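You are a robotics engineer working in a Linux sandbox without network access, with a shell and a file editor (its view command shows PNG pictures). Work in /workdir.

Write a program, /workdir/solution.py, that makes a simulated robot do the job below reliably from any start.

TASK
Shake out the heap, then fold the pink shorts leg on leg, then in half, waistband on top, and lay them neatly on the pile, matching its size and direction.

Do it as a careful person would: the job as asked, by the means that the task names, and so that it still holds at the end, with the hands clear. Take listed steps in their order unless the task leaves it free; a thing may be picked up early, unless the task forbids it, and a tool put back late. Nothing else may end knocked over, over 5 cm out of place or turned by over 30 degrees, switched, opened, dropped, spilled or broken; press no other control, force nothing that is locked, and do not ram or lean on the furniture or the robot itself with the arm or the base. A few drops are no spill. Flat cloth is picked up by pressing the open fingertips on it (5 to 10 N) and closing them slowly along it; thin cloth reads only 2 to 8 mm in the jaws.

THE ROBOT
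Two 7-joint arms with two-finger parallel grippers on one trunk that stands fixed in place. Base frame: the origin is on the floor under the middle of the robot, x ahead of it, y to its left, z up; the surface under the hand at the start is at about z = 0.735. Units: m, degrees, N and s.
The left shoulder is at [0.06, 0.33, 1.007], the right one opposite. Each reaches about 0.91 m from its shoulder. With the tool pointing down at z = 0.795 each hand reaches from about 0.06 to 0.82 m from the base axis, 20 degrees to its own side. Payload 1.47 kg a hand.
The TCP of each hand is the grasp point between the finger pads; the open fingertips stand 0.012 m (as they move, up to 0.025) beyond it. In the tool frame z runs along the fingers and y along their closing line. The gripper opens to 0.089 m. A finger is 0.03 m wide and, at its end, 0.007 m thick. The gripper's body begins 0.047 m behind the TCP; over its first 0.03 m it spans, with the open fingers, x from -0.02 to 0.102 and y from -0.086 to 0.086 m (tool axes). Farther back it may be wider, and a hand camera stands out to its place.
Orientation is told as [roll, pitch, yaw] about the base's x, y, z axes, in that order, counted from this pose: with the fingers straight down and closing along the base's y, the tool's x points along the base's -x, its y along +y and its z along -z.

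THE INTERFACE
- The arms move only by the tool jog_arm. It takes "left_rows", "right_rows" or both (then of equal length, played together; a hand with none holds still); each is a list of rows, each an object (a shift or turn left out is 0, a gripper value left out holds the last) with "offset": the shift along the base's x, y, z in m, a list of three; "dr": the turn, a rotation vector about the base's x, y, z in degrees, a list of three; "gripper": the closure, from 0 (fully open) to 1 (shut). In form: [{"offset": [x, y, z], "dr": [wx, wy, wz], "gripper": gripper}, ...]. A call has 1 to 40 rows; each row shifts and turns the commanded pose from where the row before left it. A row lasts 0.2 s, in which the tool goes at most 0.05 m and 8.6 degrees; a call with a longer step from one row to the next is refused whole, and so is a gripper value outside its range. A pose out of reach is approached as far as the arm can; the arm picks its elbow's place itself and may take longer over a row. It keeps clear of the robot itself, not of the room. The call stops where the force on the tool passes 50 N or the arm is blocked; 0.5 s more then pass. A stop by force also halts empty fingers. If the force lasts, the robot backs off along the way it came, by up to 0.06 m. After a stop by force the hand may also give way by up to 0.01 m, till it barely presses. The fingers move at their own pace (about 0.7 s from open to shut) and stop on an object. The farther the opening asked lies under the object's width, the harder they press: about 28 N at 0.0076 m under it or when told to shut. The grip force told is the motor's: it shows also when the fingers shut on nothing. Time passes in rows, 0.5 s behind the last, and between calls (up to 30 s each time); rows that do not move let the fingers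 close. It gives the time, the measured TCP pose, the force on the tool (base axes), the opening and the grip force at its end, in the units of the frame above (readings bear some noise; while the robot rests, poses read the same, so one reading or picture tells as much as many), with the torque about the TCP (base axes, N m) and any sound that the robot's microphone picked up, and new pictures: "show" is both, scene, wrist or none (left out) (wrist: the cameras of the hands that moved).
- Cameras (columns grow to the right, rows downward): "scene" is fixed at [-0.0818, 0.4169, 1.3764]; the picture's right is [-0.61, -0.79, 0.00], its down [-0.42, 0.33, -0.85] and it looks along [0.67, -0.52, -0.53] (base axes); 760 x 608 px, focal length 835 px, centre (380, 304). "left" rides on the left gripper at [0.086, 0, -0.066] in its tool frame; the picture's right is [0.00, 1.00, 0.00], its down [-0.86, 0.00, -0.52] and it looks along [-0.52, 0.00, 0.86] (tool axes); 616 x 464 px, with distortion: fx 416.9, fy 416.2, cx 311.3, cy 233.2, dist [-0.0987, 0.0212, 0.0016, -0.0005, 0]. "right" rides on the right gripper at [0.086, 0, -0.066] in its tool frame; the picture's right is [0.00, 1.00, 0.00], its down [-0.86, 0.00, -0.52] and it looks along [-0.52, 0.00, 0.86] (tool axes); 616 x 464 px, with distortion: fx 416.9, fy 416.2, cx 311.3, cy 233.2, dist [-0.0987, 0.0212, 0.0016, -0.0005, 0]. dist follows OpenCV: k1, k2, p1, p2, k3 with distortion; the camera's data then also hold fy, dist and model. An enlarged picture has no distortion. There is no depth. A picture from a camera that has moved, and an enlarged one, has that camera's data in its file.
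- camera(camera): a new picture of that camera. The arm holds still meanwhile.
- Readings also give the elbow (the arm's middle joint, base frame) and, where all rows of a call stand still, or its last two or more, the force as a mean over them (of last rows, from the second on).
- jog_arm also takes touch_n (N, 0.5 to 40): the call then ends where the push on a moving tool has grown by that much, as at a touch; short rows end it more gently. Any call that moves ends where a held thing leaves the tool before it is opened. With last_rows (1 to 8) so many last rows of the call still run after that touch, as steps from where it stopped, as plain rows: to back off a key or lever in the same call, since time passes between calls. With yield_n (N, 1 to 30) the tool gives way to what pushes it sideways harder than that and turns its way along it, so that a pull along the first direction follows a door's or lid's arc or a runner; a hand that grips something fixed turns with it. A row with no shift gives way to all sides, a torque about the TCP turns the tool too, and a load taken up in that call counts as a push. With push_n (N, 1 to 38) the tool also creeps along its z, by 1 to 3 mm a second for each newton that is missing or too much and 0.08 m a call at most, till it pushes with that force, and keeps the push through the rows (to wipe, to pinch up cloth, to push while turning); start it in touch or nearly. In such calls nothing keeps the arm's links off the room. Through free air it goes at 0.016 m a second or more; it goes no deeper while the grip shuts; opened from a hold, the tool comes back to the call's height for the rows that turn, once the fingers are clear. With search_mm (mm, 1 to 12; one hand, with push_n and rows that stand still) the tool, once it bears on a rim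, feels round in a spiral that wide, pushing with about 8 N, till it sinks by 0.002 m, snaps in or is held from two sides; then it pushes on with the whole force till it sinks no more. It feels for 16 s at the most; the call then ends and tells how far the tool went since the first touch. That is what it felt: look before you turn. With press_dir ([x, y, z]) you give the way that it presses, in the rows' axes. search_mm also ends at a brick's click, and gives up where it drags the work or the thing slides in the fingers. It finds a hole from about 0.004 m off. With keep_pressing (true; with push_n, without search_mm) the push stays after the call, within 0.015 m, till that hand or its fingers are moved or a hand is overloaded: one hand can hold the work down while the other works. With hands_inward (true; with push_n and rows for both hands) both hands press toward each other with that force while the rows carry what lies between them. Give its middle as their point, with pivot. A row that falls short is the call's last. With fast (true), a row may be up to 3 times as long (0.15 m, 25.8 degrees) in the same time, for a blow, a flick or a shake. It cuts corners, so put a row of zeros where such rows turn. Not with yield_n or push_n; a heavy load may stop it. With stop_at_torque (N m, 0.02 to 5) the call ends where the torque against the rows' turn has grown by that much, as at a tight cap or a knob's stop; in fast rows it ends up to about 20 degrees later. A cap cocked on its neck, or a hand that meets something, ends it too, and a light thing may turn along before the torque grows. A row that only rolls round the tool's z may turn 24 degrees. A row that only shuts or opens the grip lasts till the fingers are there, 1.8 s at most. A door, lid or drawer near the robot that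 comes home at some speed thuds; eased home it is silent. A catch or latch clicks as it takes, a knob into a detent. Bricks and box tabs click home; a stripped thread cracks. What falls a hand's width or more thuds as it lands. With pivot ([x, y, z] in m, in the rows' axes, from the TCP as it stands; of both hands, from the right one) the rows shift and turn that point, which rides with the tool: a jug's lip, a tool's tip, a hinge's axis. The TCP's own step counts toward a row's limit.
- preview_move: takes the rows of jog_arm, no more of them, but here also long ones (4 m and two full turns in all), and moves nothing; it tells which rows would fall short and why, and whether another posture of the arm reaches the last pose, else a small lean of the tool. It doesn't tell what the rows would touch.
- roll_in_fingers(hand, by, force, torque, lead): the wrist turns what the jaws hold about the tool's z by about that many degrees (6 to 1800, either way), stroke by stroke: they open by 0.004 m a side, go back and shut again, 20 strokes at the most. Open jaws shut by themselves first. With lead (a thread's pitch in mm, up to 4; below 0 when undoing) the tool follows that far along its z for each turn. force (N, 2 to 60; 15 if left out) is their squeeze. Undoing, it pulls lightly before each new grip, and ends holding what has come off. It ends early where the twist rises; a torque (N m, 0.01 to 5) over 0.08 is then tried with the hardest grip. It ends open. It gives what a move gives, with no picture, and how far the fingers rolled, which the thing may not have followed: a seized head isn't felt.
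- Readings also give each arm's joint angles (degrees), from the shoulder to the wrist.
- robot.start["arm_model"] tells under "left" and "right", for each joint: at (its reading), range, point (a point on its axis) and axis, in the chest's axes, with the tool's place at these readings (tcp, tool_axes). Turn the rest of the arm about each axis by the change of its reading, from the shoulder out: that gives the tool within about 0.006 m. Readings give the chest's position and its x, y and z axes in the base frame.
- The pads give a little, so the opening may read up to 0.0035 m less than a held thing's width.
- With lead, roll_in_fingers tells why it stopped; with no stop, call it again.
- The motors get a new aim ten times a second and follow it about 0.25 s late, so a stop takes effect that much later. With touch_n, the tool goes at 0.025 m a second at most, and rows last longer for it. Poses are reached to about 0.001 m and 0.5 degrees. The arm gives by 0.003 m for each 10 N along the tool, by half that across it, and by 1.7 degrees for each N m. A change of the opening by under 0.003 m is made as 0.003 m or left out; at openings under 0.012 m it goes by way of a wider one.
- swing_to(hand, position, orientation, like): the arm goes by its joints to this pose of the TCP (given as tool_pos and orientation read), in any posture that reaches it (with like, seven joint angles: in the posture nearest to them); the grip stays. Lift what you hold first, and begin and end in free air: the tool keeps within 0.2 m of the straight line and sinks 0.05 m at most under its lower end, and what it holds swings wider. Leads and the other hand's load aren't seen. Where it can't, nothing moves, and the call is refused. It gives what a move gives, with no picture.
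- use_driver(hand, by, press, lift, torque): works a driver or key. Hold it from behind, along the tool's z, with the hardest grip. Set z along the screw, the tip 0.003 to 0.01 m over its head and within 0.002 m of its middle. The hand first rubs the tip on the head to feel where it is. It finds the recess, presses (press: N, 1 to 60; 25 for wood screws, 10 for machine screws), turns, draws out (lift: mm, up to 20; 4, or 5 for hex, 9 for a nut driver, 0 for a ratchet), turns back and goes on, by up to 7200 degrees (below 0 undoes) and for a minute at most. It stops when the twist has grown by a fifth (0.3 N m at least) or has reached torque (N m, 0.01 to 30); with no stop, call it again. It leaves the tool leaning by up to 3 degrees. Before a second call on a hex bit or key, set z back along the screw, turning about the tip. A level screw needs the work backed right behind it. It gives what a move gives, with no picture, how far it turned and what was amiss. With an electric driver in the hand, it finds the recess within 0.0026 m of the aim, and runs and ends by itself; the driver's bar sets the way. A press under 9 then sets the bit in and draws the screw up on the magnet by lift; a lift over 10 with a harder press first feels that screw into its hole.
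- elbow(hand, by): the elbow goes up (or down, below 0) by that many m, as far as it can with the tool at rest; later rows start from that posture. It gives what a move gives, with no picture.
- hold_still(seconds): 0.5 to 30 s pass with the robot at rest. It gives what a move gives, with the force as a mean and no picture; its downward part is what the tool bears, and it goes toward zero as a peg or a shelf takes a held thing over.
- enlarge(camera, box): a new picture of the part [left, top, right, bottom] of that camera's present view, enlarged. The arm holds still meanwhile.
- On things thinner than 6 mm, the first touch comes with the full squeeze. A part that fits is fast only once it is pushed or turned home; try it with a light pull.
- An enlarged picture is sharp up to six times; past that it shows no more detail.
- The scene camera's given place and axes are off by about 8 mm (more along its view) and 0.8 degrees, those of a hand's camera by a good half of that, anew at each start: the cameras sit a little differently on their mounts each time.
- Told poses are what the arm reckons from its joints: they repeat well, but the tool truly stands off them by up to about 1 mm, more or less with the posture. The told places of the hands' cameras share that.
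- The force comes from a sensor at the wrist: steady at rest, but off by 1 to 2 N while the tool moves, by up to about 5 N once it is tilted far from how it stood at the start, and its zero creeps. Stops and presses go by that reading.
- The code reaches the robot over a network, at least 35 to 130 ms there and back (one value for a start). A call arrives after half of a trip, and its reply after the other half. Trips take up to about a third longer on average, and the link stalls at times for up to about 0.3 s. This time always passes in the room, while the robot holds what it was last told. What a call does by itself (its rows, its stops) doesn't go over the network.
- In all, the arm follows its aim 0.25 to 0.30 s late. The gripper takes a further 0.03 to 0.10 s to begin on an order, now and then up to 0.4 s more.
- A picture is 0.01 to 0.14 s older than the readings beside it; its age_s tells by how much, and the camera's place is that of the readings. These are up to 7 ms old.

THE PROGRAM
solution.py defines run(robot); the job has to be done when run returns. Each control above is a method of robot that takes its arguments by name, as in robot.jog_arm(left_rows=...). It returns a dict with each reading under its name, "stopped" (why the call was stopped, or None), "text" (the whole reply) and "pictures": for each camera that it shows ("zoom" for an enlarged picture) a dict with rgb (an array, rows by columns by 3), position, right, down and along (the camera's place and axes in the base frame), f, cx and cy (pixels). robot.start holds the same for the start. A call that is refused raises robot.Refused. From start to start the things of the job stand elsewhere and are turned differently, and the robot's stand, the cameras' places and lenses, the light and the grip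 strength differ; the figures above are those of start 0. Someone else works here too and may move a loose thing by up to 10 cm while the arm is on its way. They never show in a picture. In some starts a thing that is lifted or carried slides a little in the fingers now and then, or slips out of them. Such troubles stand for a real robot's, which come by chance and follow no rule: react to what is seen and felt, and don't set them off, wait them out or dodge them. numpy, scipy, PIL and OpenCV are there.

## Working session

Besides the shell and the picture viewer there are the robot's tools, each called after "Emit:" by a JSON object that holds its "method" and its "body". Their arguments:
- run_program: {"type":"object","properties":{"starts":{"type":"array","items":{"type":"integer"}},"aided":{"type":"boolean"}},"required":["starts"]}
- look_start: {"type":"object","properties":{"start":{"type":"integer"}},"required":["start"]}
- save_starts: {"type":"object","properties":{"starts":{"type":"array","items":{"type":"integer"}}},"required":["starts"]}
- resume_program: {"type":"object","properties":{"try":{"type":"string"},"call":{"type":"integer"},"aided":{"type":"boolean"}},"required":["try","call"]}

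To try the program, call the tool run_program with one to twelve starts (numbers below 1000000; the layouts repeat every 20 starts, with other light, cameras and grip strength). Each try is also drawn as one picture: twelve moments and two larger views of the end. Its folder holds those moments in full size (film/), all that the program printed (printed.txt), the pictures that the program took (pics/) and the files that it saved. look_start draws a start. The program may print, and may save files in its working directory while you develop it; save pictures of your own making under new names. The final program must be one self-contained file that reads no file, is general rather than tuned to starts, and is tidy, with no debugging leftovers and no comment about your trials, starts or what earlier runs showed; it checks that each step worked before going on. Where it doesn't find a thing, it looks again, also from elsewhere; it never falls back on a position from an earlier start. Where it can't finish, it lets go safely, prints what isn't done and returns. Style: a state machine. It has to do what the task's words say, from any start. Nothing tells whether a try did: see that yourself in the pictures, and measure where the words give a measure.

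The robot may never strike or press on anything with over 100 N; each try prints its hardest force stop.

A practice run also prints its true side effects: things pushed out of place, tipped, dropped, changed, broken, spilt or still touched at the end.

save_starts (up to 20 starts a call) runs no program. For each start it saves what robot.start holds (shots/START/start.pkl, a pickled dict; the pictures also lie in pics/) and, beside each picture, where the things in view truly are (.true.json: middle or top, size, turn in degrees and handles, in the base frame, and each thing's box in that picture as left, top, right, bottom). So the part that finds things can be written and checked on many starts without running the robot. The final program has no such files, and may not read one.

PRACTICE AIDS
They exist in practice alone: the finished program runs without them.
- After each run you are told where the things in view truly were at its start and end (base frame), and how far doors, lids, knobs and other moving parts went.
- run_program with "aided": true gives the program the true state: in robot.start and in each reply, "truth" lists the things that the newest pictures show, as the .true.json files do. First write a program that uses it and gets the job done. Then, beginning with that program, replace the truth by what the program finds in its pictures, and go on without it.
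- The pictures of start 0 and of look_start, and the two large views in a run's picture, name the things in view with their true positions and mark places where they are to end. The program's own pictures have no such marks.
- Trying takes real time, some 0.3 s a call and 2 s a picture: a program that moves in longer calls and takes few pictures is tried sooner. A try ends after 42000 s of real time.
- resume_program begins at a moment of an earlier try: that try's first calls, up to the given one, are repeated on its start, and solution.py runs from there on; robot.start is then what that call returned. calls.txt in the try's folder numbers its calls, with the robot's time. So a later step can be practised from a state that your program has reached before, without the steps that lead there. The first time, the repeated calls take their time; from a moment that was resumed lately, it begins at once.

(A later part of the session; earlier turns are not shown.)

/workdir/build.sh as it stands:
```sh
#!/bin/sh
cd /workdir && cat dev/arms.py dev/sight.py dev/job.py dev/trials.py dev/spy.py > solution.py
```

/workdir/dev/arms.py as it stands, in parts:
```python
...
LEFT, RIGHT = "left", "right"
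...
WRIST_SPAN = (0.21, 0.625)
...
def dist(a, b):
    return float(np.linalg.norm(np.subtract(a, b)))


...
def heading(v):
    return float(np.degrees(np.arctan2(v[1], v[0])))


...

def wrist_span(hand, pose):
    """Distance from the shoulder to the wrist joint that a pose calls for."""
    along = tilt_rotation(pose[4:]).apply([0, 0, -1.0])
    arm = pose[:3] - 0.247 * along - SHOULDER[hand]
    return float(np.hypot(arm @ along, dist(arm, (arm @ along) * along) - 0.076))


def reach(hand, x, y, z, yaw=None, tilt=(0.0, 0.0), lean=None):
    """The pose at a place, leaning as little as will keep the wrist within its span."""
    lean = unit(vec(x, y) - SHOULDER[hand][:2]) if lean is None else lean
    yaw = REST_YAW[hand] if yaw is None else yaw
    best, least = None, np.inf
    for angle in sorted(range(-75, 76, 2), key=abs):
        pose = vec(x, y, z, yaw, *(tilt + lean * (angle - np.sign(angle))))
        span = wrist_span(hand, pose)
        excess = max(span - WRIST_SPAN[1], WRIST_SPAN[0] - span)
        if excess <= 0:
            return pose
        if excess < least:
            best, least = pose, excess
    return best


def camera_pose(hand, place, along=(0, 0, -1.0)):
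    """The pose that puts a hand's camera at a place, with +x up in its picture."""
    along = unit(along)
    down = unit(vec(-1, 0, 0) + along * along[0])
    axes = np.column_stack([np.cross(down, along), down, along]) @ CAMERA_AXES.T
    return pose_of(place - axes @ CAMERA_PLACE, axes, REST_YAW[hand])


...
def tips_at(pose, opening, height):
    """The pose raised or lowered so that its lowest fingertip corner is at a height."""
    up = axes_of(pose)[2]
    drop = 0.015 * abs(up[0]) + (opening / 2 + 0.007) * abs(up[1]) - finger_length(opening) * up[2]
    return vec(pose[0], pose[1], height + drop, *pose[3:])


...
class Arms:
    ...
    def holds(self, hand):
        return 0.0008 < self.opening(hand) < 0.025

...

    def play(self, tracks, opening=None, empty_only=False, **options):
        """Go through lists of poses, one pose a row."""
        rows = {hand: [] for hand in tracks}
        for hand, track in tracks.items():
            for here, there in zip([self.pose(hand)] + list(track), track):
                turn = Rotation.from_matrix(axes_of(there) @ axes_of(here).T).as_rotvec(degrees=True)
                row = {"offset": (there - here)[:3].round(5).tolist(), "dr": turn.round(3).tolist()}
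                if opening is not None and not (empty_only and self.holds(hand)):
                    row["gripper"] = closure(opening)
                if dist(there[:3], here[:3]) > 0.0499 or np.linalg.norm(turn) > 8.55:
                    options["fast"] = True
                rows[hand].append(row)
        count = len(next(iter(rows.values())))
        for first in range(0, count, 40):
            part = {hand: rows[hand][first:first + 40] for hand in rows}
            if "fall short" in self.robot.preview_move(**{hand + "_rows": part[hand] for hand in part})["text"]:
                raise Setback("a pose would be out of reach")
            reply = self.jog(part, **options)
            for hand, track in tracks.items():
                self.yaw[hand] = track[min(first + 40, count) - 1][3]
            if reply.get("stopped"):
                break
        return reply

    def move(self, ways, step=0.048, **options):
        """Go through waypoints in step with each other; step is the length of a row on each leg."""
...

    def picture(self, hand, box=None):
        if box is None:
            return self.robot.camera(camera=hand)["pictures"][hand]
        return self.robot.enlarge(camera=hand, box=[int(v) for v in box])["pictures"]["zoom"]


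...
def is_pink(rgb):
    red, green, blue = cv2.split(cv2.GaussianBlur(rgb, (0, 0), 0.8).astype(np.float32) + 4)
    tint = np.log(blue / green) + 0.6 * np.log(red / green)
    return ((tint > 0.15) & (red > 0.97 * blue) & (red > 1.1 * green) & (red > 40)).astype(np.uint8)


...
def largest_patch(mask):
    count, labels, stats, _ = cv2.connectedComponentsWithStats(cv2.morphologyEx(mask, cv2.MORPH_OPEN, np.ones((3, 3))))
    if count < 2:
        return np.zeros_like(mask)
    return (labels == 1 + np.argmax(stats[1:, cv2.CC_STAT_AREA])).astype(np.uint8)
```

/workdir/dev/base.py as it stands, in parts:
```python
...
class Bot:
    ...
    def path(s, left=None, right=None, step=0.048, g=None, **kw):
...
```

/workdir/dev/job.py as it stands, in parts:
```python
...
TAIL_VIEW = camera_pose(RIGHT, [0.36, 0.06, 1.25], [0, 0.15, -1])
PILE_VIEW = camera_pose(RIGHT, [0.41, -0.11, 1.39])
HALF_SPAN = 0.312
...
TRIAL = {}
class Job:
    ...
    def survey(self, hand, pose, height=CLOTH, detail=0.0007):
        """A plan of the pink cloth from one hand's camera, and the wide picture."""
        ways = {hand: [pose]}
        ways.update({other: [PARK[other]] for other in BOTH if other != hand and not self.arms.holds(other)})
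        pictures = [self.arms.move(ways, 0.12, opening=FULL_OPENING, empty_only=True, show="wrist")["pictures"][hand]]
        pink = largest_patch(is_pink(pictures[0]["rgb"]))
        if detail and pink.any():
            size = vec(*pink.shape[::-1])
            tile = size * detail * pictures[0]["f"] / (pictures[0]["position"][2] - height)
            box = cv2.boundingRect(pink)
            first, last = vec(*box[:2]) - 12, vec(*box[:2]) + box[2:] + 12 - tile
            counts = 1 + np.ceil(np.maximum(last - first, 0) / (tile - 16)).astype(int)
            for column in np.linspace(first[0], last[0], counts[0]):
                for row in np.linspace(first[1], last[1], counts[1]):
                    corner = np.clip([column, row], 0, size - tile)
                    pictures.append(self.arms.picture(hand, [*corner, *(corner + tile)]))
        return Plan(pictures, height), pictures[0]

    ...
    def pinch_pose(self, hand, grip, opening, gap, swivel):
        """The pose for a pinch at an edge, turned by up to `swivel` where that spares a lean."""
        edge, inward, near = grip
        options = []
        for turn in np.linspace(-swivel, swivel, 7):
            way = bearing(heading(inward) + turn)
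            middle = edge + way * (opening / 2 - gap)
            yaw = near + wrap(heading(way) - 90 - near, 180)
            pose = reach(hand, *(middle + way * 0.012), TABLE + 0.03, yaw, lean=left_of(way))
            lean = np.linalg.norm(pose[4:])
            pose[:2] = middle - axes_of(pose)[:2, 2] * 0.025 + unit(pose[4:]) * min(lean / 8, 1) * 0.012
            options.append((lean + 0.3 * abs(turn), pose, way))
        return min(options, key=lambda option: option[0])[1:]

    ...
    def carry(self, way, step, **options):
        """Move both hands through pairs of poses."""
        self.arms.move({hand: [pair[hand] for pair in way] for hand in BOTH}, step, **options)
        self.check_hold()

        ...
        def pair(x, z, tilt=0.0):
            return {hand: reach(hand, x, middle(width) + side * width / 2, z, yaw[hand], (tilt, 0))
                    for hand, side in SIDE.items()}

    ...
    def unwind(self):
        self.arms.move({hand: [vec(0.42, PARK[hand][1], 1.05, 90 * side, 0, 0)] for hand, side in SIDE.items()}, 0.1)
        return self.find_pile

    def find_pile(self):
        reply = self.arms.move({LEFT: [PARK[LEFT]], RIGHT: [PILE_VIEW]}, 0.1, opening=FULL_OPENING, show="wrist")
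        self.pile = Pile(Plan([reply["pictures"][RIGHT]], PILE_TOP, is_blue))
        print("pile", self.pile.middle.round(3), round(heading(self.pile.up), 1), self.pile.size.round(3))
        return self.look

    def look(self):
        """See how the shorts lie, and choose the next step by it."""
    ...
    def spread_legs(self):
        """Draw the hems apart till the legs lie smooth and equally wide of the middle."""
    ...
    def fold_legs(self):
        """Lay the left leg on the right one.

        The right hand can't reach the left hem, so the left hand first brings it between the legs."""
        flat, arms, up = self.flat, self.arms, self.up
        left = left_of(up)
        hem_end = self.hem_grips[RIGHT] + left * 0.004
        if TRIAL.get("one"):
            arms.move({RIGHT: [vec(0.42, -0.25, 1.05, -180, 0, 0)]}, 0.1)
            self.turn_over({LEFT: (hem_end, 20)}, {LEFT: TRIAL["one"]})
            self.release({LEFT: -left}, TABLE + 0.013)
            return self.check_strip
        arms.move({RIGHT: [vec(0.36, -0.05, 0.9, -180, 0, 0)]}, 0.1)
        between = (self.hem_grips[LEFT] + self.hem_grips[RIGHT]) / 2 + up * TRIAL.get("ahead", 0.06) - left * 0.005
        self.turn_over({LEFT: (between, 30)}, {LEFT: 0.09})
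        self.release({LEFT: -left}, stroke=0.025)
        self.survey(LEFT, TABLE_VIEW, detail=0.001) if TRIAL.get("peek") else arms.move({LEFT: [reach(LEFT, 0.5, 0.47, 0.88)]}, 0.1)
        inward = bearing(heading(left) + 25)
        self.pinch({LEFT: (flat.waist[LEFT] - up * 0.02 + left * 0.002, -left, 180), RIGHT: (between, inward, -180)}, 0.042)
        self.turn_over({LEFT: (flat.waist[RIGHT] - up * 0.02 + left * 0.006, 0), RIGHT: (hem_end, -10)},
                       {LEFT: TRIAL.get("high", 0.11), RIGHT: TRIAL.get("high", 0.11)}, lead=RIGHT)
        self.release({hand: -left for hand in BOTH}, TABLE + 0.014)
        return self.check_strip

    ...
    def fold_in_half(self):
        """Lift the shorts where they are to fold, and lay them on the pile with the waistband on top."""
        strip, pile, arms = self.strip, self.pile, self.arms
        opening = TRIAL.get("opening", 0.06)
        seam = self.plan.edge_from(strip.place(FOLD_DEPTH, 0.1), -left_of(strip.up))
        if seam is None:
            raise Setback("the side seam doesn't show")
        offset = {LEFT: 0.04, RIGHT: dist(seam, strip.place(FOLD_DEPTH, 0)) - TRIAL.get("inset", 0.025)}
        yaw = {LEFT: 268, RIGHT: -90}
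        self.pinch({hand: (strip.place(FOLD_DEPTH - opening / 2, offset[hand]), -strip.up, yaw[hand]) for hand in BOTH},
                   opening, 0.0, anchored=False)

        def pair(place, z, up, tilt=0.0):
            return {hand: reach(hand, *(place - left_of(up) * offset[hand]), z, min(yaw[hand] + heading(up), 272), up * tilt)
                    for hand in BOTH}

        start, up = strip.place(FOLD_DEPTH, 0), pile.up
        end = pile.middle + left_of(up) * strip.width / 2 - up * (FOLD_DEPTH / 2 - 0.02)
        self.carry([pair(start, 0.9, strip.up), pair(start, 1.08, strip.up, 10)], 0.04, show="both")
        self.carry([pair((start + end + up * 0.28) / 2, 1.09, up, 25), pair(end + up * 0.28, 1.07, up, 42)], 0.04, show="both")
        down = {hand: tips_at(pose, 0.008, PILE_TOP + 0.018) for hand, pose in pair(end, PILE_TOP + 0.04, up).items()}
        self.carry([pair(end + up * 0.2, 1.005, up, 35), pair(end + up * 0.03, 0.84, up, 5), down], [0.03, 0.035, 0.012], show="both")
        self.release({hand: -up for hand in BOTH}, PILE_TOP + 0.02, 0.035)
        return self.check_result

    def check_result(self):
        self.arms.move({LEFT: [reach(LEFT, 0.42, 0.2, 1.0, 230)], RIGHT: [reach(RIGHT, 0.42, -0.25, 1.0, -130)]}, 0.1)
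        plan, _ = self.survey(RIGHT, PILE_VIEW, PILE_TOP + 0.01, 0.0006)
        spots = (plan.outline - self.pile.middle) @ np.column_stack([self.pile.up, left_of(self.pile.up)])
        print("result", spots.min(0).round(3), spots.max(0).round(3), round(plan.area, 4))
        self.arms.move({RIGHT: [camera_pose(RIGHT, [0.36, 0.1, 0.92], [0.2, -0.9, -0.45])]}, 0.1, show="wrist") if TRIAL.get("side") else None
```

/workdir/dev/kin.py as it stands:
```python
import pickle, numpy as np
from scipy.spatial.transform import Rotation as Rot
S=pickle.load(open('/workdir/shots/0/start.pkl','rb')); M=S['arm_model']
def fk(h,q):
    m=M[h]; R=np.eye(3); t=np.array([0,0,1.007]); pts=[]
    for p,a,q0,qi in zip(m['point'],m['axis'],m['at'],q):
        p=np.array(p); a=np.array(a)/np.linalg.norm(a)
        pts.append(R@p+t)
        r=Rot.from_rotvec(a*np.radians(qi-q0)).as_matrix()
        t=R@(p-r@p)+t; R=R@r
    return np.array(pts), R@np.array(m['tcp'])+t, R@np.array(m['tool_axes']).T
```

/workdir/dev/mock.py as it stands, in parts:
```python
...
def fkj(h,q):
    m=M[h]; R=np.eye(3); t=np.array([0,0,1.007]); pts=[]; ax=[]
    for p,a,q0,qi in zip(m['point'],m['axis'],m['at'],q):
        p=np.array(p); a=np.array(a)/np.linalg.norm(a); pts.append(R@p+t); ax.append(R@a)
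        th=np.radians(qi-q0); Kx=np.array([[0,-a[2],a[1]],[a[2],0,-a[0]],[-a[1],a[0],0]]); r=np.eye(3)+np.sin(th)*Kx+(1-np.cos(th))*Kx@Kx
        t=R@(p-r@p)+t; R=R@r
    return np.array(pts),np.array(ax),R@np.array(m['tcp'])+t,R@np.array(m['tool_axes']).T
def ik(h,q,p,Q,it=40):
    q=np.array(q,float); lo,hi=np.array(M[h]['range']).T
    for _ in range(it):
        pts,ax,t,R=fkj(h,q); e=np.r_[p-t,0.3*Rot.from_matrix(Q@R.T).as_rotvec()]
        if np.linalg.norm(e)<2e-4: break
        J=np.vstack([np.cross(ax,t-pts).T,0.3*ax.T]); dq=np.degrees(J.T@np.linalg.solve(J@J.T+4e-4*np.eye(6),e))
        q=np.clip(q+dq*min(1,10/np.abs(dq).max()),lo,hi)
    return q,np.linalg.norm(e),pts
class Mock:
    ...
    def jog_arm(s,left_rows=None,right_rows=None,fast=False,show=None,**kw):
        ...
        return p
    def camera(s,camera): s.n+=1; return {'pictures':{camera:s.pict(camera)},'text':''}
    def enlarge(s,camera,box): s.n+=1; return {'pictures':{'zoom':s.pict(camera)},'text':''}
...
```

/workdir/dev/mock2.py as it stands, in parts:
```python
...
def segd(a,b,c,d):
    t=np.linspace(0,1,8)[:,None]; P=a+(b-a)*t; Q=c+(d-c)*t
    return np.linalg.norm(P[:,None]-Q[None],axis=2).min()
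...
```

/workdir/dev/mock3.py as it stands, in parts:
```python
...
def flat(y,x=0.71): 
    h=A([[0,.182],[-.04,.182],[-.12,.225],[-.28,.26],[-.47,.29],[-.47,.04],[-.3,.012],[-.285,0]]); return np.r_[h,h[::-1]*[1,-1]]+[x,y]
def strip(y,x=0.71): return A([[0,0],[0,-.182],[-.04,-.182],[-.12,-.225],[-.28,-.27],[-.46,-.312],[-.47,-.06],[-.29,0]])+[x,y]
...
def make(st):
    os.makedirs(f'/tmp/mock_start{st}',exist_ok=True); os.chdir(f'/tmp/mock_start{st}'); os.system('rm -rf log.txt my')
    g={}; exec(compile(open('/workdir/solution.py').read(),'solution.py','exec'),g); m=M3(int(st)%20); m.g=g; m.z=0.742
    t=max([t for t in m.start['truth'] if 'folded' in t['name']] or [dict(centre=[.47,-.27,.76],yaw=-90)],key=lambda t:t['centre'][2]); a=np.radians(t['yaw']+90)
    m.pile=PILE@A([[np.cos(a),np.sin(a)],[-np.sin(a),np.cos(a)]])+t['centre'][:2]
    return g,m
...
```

```bash
cd /workdir && python3 - <<'E'
a=open('dev/arms.py').read()
a=a.replace('opening=None, empty_only=False, **options','opening=None, **options').replace(' and not (empty_only and self.holds(hand))','')
a=a.replace('''def wrist_span(hand, pose):
    """Distance from the shoulder to the wrist joint that a pose calls for."""
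''','''def overreach(hand, pose):
    """By how much a pose puts the wrist joint too far from the shoulder, or too near it."""
''').replace('''    return float(np.hypot(arm @ along, dist(arm, (arm @ along) * along) - 0.076))
''','''    span = np.hypot(arm @ along, dist(arm, (arm @ along) * along) - 0.076)
    return max(span - WRIST_SPAN[1], WRIST_SPAN[0] - span, 0.0)
''').replace('''        span = wrist_span(hand, pose)
        excess = max(span - WRIST_SPAN[1], WRIST_SPAN[0] - span)
        if excess <= 0:
''','''        excess = overreach(hand, pose)
        if not excess:
''')
a=a.replace('''    def picture(self''','''    def tuck_elbow(self):
        """Keep the right elbow away from the wall."""
        if self.readings["right_elbow"][1] < -0.42:
            self.readings.update(self.robot.elbow(hand=RIGHT, by=0.1))

    def picture(self''')
open('dev/arms.py','w').write(a)
j=open('dev/job.py').read()
j=j.replace(', empty_only=True','').replace('[0.41, -0.11, 1.39]','[0.38, -0.10, 1.46]')
j=j.replace('options.append((lean + 0.3 * abs(turn), pose, way))','options.append((lean + 0.3 * abs(turn) + 3000 * overreach(hand, pose), pose, way))')
j=j.replace('(between, 30)','(between, 40)').replace('heading(left) + 25','heading(left) + 32').replace('(hem_end, -10)','(hem_end, -17)').replace('(hem_end, 20)','(hem_end, 28)')
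j=j.replace('''        self.carry([pair(start, 0.9, strip.up), pair(start, 1.08, strip.up, 10)], 0.04, show="both")
''','''        self.carry([pair(start, 0.9, strip.up), pair(start, 1.08, strip.up, 10)], 0.04, show="both")
        arms.tuck_elbow()
''').replace('''        down = {hand: tips_at(pose, 0.008''','''        arms.tuck_elbow()
        down = {hand: tips_at(pose, 0.008''')
j=j.replace('''        pink = largest_patch(is_pink(pictures''','''        if hand == LEFT:
            self.arms.tuck_elbow()
        pink = largest_patch(is_pink(pictures''')
j=j.replace('''        self.arms.move({RIGHT: [camera_pose(RIGHT, [0.36, 0.1, 0.92], [0.2, -0.9, -0.45])]}, 0.1, show="wrist") if TRIAL.get("side") else None
''','')
open('dev/job.py','w').write(j)
m=open('dev/mock.py').read()
m=m.replace("        q=np.clip(q+dq*","        if _<3:\n            g=np.r_[np.cross(ax[:3],pts[3]-pts[:3])[:,2],0,0,0,0]; dq=dq+25*(g-np.linalg.pinv(J)@J@g)\n        q=np.clip(q+dq*")
m=m.replace("    def camera(s","    def elbow(s,**kw): return dict(s.d,text='')\n    def camera(s")
open('dev/mock.py','w').write(m)
E
./build.sh; python3 dev/mock3.py 6 21 15 18 2>&1 | grep -v '^--' | cut -c1-220 | head -70
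```

```text
===== 6
pile [ 0.41  -0.231] 4.8 [0.269 0.303]
length 0.699
width 0.737
flat [0.648, 0.339, 0.001, 0.171, 0.369, 0.368, 0.352, 0.0, 0.176, 0.176] band 0
width 0.442
flat [0.363, 0.292, -0.001, 0.221, 0.48, 0.481, 0.25, 0.25, 0.182, 0.181] band 0
45 spread_legs arms 0.366 q4 167 143 [0.26 0.53 0.77] [0.26 0.02 0.77]
strip [0.709 0.274] 0.0 [0.469 0.311 0.112]
61 {'left reach': (3, np.float64(0.003), array([ 0.48, -0.11,  1.  ]), array([ 15.,  19.,  46., 101., -53.,  60., 175.]))}
result [-0.135 -0.152] [0.134 0.152] 0.0712
===== 21
pile [ 0.455 -0.206] 13.0 [0.269 0.303]
length 0.7
width 0.737
flat [0.648, 0.34, -0.001, 0.171, 0.369, 0.37, 0.0, 0.352, 0.176, 0.176] band 0
width 0.442
flat [0.363, 0.292, -0.002, 0.221, 0.481, 0.483, 0.25, 0.25, 0.181, 0.181] band 0
width 0.431
flat [0.364, 0.293, 0.001, 0.221, 0.482, 0.481, 0.25, 0.25, 0.181, 0.181] band 0
63 turn_over arms 0.362 q4 166 136 [0.33 0.31 0.77] [ 0.36 -0.05  0.9 ]
64 release arms 0.362 q4 166 136 [0.33 0.31 0.77] [ 0.36 -0.05  0.9 ]
67 move arms 0.135 q4 79 59 [0.69 0.49 0.77] [0.32 0.32 0.77]
68 fold_legs arms 0.126 q4 80 52 [0.69 0.47 0.77] [0.32 0.34 0.77]
strip [0.709 0.315] 0.0 [0.469 0.311 0.112]
76 move arms 0.189 q4 148 107 [0.43 0.27 0.77] [0.43 0.09 0.77]
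77 fold_in_half arms 0.189 q4 148 107 [0.43 0.27 0.77] [0.43 0.09 0.77]
78 move arms 0.189 q4 127 87 [0.43 0.27 1.08] [0.43 0.09 1.08]
79 move arms 0.188 q4 88 126 [ 0.59 -0.06  1.07] [ 0.63 -0.24  1.07]
80 move arms 0.189 q4 116 163 [ 0.31 -0.12  0.81] [ 0.36 -0.3   0.81]
81 release arms 0.189 q4 116 163 [ 0.31 -0.12  0.81] [ 0.36 -0.3   0.81]
82 move arms 0.19 q4 113 156 [ 0.28 -0.13  0.92] [ 0.32 -0.31  0.92]
result [-0.134 -0.152] [0.134 0.152] 0.0712
===== 15
pile [ 0.505 -0.231] 18.0 [0.269 0.303]
length 0.699
width 0.737
flat [0.648, 0.339, 0.001, 0.171, 0.369, 0.368, 0.352, 0.0, 0.176, 0.176] band 0
width 0.442
flat [0.363, 0.292, 0.001, 0.221, 0.481, 0.48, 0.25, 0.25, 0.182, 0.181] band 0
width 0.43
flat [0.364, 0.291, -0.0, 0.221, 0.481, 0.481, 0.25, 0.25, 0.18, 0.181] band 0
63 turn_over arms 0.343 q4 166 136 [0.33 0.29 0.77] [ 0.36 -0.05  0.9 ]
64 release arms 0.343 q4 166 136 [0.33 0.29 0.77] [ 0.36 -0.05  0.9 ]
67 move arms 0.148 q4 81 64 [0.69 0.47 0.77] [0.32 0.3  0.77]
68 fold_legs arms 0.137 q4 82 58 [0.69 0.45 0.77] [0.31 0.32 0.77]
strip [0.709 0.296] 0.0 [0.469 0.311 0.112]
79 move arms 0.175 q4 72 113 [ 0.62 -0.07  1.07] [ 0.69 -0.27  1.07]
80 move arms 0.193 q4 102 151 [ 0.36 -0.16  0.81] [ 0.42 -0.35  0.81]
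81 release arms 0.193 q4 102 151 [ 0.36 -0.16  0.81] [ 0.42 -0.35  0.81]
82 move arms 0.197 q4 98 149 [ 0.32 -0.17  0.92] [ 0.39 -0.36  0.92]
result [-0.134 -0.152] [0.134 0.152] 0.0709
===== 18
pile [ 0.43  -0.295] 6.7 [0.269 0.303]
length 0.698
width 0.737
flat [0.648, 0.338, 0.001, 0.171, 0.369, 0.368, 0.352, 0.0, 0.176, 0.176] band 0
width 0.442
flat [0.364, 0.292, -0.001, 0.221, 0.48, 0.481, 0.25, 0.25, 0.182, 0.181] band 0
45 spread_legs arms 0.369 q4 167 144 [0.25 0.52 0.77] [0.25 0.02 0.77]
54 move arms 0.16 q4 83 75 [0.69 0.44 0.77] [0.32 0.28 0.77]
55 fold_legs arms 0.147 q4 84 70 [0.69 0.42 0.77] [0.31 0.29 0.77]
strip [0.709 0.269] -0.0 [0.468 0.311 0.112]
result [-0.134 -0.151] [0.134 0.152] 0.0711
```

```bash
cd /workdir && grep -E '^#|^    l' runs/007_start7/log.txt | tail -19 | cut -c1-170; python3 - <<'E'
import sys; sys.path.insert(0,'/workdir/dev')
from mock3 import *
import mock
g,m=make(21); g['TRIAL'].update({}); j=g['Job'](g['Spy'](m)); g['print']=lambda *a:None
m.poly=flat(.31); j.unwind(); j.find_pile(); j.rounds=1; j.look(); j.spread_legs()
orig=m.jog_arm
def jog(**kw):
    if 'left_rows' in kw and 'right_rows' in kw and len(kw['left_rows'])==16:
        for a,b in zip(kw['left_rows'],kw['right_rows']):
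            r=Mock.jog_arm(m,left_rows=[a],right_rows=[b],show='wrist'); L={}
            for h in ('left','right'):
                pts,ax,t,R=fkj(h,m.q[h]); L[h]=[pts[1],pts[3],pts[5],t-0.247*R[:,2],t-0.05*R[:,2]]
            print(m.p['left'].round(2),m.p['right'].round(2),round(min(segd(L['left'][i],L['left'][i+1],L['right'][j],L['right'][j+1]) for i in range(4) for j in range(4)),3), round(np.linalg.norm(m.p['left']-m.p['right']),3))
        return r
    return orig(**kw)
m.jog_arm=jog; j.fold_legs()
E
```

```text
#31 pinchA t=151.5 real=842 
    l [0.4674, 0.3278, 0.7722] [270, 0, 0] w 0.06 F [0.1, -0.4, 0.4] q [-3, 10, 4, 142, -2, 27, 92] e [0.16, 0.33, 1.29]
#32 pinchC t=156.1 real=1013 
    l [0.4688, 0.328, 0.7638] [270, 0, 0] w 0.0079 F [0.5, -0.1, 6.1] q [-3, 11, 3, 142, -2, 25, 92] e [0.17, 0.33, 1.28]
#33 pic left real=1024
#34 pic right real=1032
#35 lift t=159.9 real=1175 
    l [0.4645, 0.3288, 1.096] [270, 10, 0] w 0.0077 F [0.3, 0.0, -0.6] q [-4, -22, 3, 120, 1, 72, 88] e [-0.0, 0.32, 1.3]
#36 carry t=163.8 real=1324 
    l [0.6805, -0.1217, 1.0759] [270, 45, 0] w 0.0077 F [0.0, 0.0, 0.1] q [29, 38, 23, 62, -55, 55, 155] e [0.24, 0.2, 1.2]
#37 lay t=167.1 real=1480 
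    l [0.3964, -0.1197, 0.8022] [270, 40, 0] w 0.0077 F [0.4, -0.1, -0.1] q [115, 42, -56, 124, -14, 15, 175] e [0.01, 0.11, 1.21]
#38 grip t=168.2 real=1538 
    l [0.3952, -0.1205, 0.8018] [270, 40, 0] w 0.0355 F [-0.1, -0.3, 0.4] q [115, 42, -56, 124, -15, 15, 175] e [0.01, 0.11, 1.21]
#39 off t=171.0 real=1657 STOP stopped in row 2 (right hand): the force on the tool passed its limit at 50 N (the readings are from after the
    l [0.3897, -0.1211, 0.8024] [270, 40, 0] w 0.0355 F [-1.0, -0.7, 0.2] q [123, 51, -61, 124, 16, 15, 153] e [-0.04, 0.1, 1.17]
#40 end t=175.2 real=1782 
    l [0.4224, 0.3001, 1.052] [200, 0, 0] w 0.0888 F [0.1, -0.4, 0.1] q [147, 26, -150, 124, 13, 78, 12] e [-0.0, 0.26, 1.29]
#41 pic right real=1783
18 play arms 0.131 q4 79 60 [0.69 0.48 0.77] [0.32 0.32 0.77]
19 pinch arms 0.124 q4 81 53 [0.69 0.46 0.77] [0.31 0.33 0.77]
[0.69 0.46 0.79] [0.31 0.31 0.79] 0.117 0.407
[0.69 0.45 0.81] [0.31 0.29 0.82] 0.117 0.415
[0.69 0.43 0.83] [0.3  0.26 0.84] 0.124 0.424
[0.69 0.41 0.85] [0.3  0.23 0.85] 0.137 0.43
[0.69 0.38 0.87] [0.29 0.2  0.87] 0.153 0.436
[0.69 0.35 0.88] [0.29 0.17 0.88] 0.17 0.44
[0.69 0.32 0.88] [0.28 0.14 0.88] 0.187 0.442
[0.69 0.28 0.88] [0.28 0.11 0.88] 0.204 0.444
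[0.69 0.25 0.88] [0.28 0.09 0.88] 0.217 0.444
[0.69 0.22 0.87] [0.27 0.06 0.87] 0.229 0.444
[0.69 0.19 0.85] [0.27 0.04 0.85] 0.238 0.444
[0.69 0.17 0.84] [0.27 0.03 0.84] 0.247 0.444
[0.69 0.15 0.82] [0.27 0.02 0.82] 0.254 0.444
[0.69 0.14 0.8 ] [0.27 0.01 0.8 ] 0.26 0.444
[0.69 0.14 0.78] [0.27 0.01 0.78] 0.264 0.444
[0.69 0.14 0.77] [0.27 0.01 0.77] 0.265 0.444
```

```bash
cd /workdir && ls dev && wc -l dev/*.py && cat dev/arms.py
```

```text
arms.py
base.py
brief.py
e1.py
e2.py
e3.py
e4.py
e5.py
e6.py
geo.py
job.py
kin.py
lib.py
mock.py
mock2.py
mock3.py
montage.py
ortho.py
pinches.py
sight.py
spy.py
story.py
trials.py
views.py
  248 dev/arms.py
  148 dev/base.py
   19 dev/brief.py
   13 dev/e1.py
    8 dev/e2.py
   69 dev/e3.py
   79 dev/e4.py
   40 dev/e5.py
  242 dev/e6.py
   14 dev/geo.py
  350 dev/job.py
   11 dev/kin.py
   22 dev/lib.py
   62 dev/mock.py
   27 dev/mock2.py
   35 dev/mock3.py
   16 dev/montage.py
   24 dev/ortho.py
   15 dev/pinches.py
  207 dev/sight.py
   63 dev/spy.py
   12 dev/story.py
    6 dev/trials.py
   21 dev/views.py
 1751 total
import cv2
import numpy as np
from scipy.sparse.csgraph import connected_components
from scipy.spatial.transform import Rotation

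LEFT, RIGHT = "left", "right"
BOTH = (LEFT, RIGHT)
SIDE = {LEFT: 1, RIGHT: -1}
TABLE = 0.735
SHOULDER = {LEFT: np.array([0.06, 0.33, 1.007]), RIGHT: np.array([0.06, -0.33, 1.007])}
REST_YAW = {LEFT: 180.0, RIGHT: -180.0}
FULL_OPENING = 0.089
TOOL_DOWN = np.diag([-1.0, 1.0, -1.0])
CAMERA_PLACE = np.array([0.086, 0.0, -0.066])
CAMERA_AXES = np.array([[0, -0.8563, -0.5165], [1, 0, 0], [0, -0.5165, 0.8563]])
WRIST_SPAN = (0.21, 0.625)


def vec(*values):
    return np.array(values, float)


def unit(v):
    return np.asarray(v, float) / (np.linalg.norm(v) + 1e-12)


def dist(a, b):
    return float(np.linalg.norm(np.subtract(a, b)))


def left_of(v):
    return vec(-v[1], v[0])


def heading(v):
    return float(np.degrees(np.arctan2(v[1], v[0])))


def bearing(angle):
    return vec(np.cos(np.radians(angle)), np.sin(np.radians(angle)))


def wrap(angle, period=360.0):
    return (angle + period / 2) % period - period / 2


# A pose is [x, y, z, yaw, tilt toward +x, tilt toward +y], in metres and degrees.

def tilt_rotation(tilt):
    return Rotation.from_rotvec([tilt[1], -tilt[0], 0], degrees=True)


def axes_of(pose):
    turn = tilt_rotation(pose[4:]) * Rotation.from_euler("z", pose[3], degrees=True)
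    return turn.as_matrix() @ TOOL_DOWN


def pose_of(place, axes, near_yaw):
    tilt = np.degrees(np.arccos(np.clip(-axes[2, 2], -1, 1))) * unit(axes[:2, 2])
    level = tilt_rotation(tilt).as_matrix().T @ axes @ TOOL_DOWN
    return vec(*place, near_yaw + wrap(heading(level[:, 0]) - near_yaw), *tilt)


def shifted(pose, x=0.0, y=0.0, z=0.0):
    return pose + vec(x, y, z, 0, 0, 0)


def overreach(hand, pose):
    """By how much a pose puts the wrist joint too far from the shoulder, or too near it."""
    along = tilt_rotation(pose[4:]).apply([0, 0, -1.0])
    arm = pose[:3] - 0.247 * along - SHOULDER[hand]
    span = np.hypot(arm @ along, dist(arm, (arm @ along) * along) - 0.076)
    return max(span - WRIST_SPAN[1], WRIST_SPAN[0] - span, 0.0)


def reach(hand, x, y, z, yaw=None, tilt=(0.0, 0.0), lean=None):
    """The pose at a place, leaning as little as will keep the wrist within its span."""
    lean = unit(vec(x, y) - SHOULDER[hand][:2]) if lean is None else lean
    yaw = REST_YAW[hand] if yaw is None else yaw
    best, least = None, np.inf
    for angle in sorted(range(-75, 76, 2), key=abs):
        pose = vec(x, y, z, yaw, *(tilt + lean * (angle - np.sign(angle))))
        excess = overreach(hand, pose)
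        if not excess:
            return pose
        if excess < least:
            best, least = pose, excess
    return best


def camera_pose(hand, place, along=(0, 0, -1.0)):
    """The pose that puts a hand's camera at a place, with +x up in its picture."""
    along = unit(along)
    down = unit(vec(-1, 0, 0) + along * along[0])
    axes = np.column_stack([np.cross(down, along), down, along]) @ CAMERA_AXES.T
    return pose_of(place - axes @ CAMERA_PLACE, axes, REST_YAW[hand])


def finger_length(opening):
    """How far the fingertips stand beyond the TCP."""
    swing = (opening - 0.018) / 0.11
    return 0.055 * np.sqrt(1 - swing ** 2) - 0.030


def tips_at(pose, opening, height):
    """The pose raised or lowered so that its lowest fingertip corner is at a height."""
    up = axes_of(pose)[2]
    drop = 0.015 * abs(up[0]) + (opening / 2 + 0.007) * abs(up[1]) - finger_length(opening) * up[2]
    return vec(pose[0], pose[1], height + drop, *pose[3:])


def closure(opening):
    return float(1 - opening / FULL_OPENING)


class Setback(Exception):
    """A step didn't work, and the state of the cloth has to be found anew."""


class Arms:
    """Pose bookkeeping and the moves that everything else is made of."""

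    def __init__(self, robot):
        self.robot = robot
        self.readings = dict(robot.start)
        self.yaw = {LEFT: self.readings["left_joint angles"][6] + 160,
                    RIGHT: -self.readings["right_joint angles"][6] - 160}

    def pose(self, hand):
        turn = Rotation.from_euler("xyz", self.readings[hand + "_orientation"], degrees=True)
        return pose_of(self.readings[hand + "_tool_pos"], turn.as_matrix() @ TOOL_DOWN, self.yaw[hand])

    def opening(self, hand):
        return self.readings[hand + "_grip_width"]

    def holds(self, hand):
        return 0.0008 < self.opening(hand) < 0.025

    def jog(self, rows, **options):
        reply = self.robot.jog_arm(**{hand + "_rows": rows[hand] for hand in rows}, **options)
        self.readings.update(reply)
        for hand in rows:
            self.yaw[hand] = self.pose(hand)[3]
        stop = reply.get("stopped") or ""
        if stop and "as much as was asked" not in stop:
            raise Setback(stop)
        if "out of reach" in reply["text"]:
            raise Setback("a pose was out of reach")
        return reply

    def play(self, tracks, opening=None, **options):
        """Go through lists of poses, one pose a row."""
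        rows = {hand: [] for hand in tracks}
        for hand, track in tracks.items():
            for here, there in zip([self.pose(hand)] + list(track), track):
                turn = Rotation.from_matrix(axes_of(there) @ axes_of(here).T).as_rotvec(degrees=True)
                row = {"offset": (there - here)[:3].round(5).tolist(), "dr": turn.round(3).tolist()}
                if opening is not None:
                    row["gripper"] = closure(opening)
                if dist(there[:3], here[:3]) > 0.0499 or np.linalg.norm(turn) > 8.55:
                    options["fast"] = True
                rows[hand].append(row)
        count = len(next(iter(rows.values())))
        for first in range(0, count, 40):
            part = {hand: rows[hand][first:first + 40] for hand in rows}
            if "fall short" in self.robot.preview_move(**{hand + "_rows": part[hand] for hand in part})["text"]:
                raise Setback("a pose would be out of reach")
            reply = self.jog(part, **options)
            for hand, track in tracks.items():
                self.yaw[hand] = track[min(first + 40, count) - 1][3]
            if reply.get("stopped"):
                break
        return reply

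    def move(self, ways, step=0.048, **options):
        """Go through waypoints in step with each other; step is the length of a row on each leg."""
        ways = {hand: [self.pose(hand)] + list(way) for hand, way in ways.items()}
        tracks = {hand: [] for hand in ways}
        legs = len(next(iter(ways.values()))) - 1
        for leg, length in enumerate(np.broadcast_to(step, legs)):
            turn = 8.2 if length < 0.05 else min(22.0, 220 * length)
            changes = {hand: way[leg + 1] - way[leg] for hand, way in ways.items()}
            count = int(np.ceil(max(max(np.linalg.norm(c[:3]) / length, np.linalg.norm(c[3:]) / turn, 0.1)
                                    for c in changes.values())))
            for hand, change in changes.items():
                tracks[hand] += [ways[hand][leg] + change * (k + 1) / count for k in range(count)]
        return self.play(tracks, **options)

    def set_opening(self, hands, opening):
        return self.jog({hand: [{"gripper": closure(opening)}] for hand in hands})

    def tuck_elbow(self):
        """Keep the right elbow away from the wall."""
        if self.readings["right_elbow"][1] < -0.42:
            self.readings.update(self.robot.elbow(hand=RIGHT, by=0.1))

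    def picture(self, hand, box=None):
        if box is None:
            return self.robot.camera(camera=hand)["pictures"][hand]
        return self.robot.enlarge(camera=hand, box=[int(v) for v in box])["pictures"]["zoom"]


def camera_matrix(picture):
    return np.array([[picture["f"], 0, picture["cx"]], [0, picture.get("fy", picture["f"]), picture["cy"]], [0, 0, 1]])


def camera_axes(picture):
    return np.column_stack([picture["right"], picture["down"], picture["along"]])


def to_table(picture, pixels, height):
    """Where the rays through some pixels meet a level plane."""
    lens = np.array(picture.get("dist", [0] * 5), float)
    flat = cv2.undistortPoints(np.array(pixels, float).reshape(-1, 1, 2), camera_matrix(picture), lens)[:, 0]
    rays = np.c_[flat, np.ones(len(flat))] @ camera_axes(picture).T
    eye = np.array(picture["position"])
    return eye[:2] + rays[:, :2] * ((height - eye[2]) / rays[:, 2:])


def to_pixels(picture, points, height):
    """Where points of a level plane show in a picture."""
    points = np.reshape(points, (-1, 2))
    seen = (np.c_[points, np.full(len(points), height)] - picture["position"]) @ camera_axes(picture)
    x, y = np.clip(seen[:, :2] / np.maximum(seen[:, 2:], 1e-3), -1.5, 1.5).T
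    k1, k2, p1, p2, _ = picture.get("dist", [0] * 5)
    r = x * x + y * y
    bend = 1 + k1 * r + k2 * r * r
    bent = np.c_[x * bend + 2 * p1 * x * y + p2 * (r + 2 * x * x), y * bend + 2 * p2 * x * y + p1 * (r + 2 * y * y)]
    matrix = camera_matrix(picture)
    return bent * matrix.diagonal()[:2] + matrix[:2, 2]


def is_pink(rgb):
    red, green, blue = cv2.split(cv2.GaussianBlur(rgb, (0, 0), 0.8).astype(np.float32) + 4)
    tint = np.log(blue / green) + 0.6 * np.log(red / green)
    return ((tint > 0.15) & (red > 0.97 * blue) & (red > 1.1 * green) & (red > 40)).astype(np.uint8)


def is_blue(rgb):
    red, _, blue = cv2.split(cv2.GaussianBlur(rgb, (0, 0), 0.8).astype(np.float32) + 4)
    return ((blue > 1.15 * red) & (blue > 50)).astype(np.uint8)


def largest_patch(mask):
    count, labels, stats, _ = cv2.connectedComponentsWithStats(cv2.morphologyEx(mask, cv2.MORPH_OPEN, np.ones((3, 3))))
    if count < 2:
        return np.zeros_like(mask)
    return (labels == 1 + np.argmax(stats[1:, cv2.CC_STAT_AREA])).astype(np.uint8)
```

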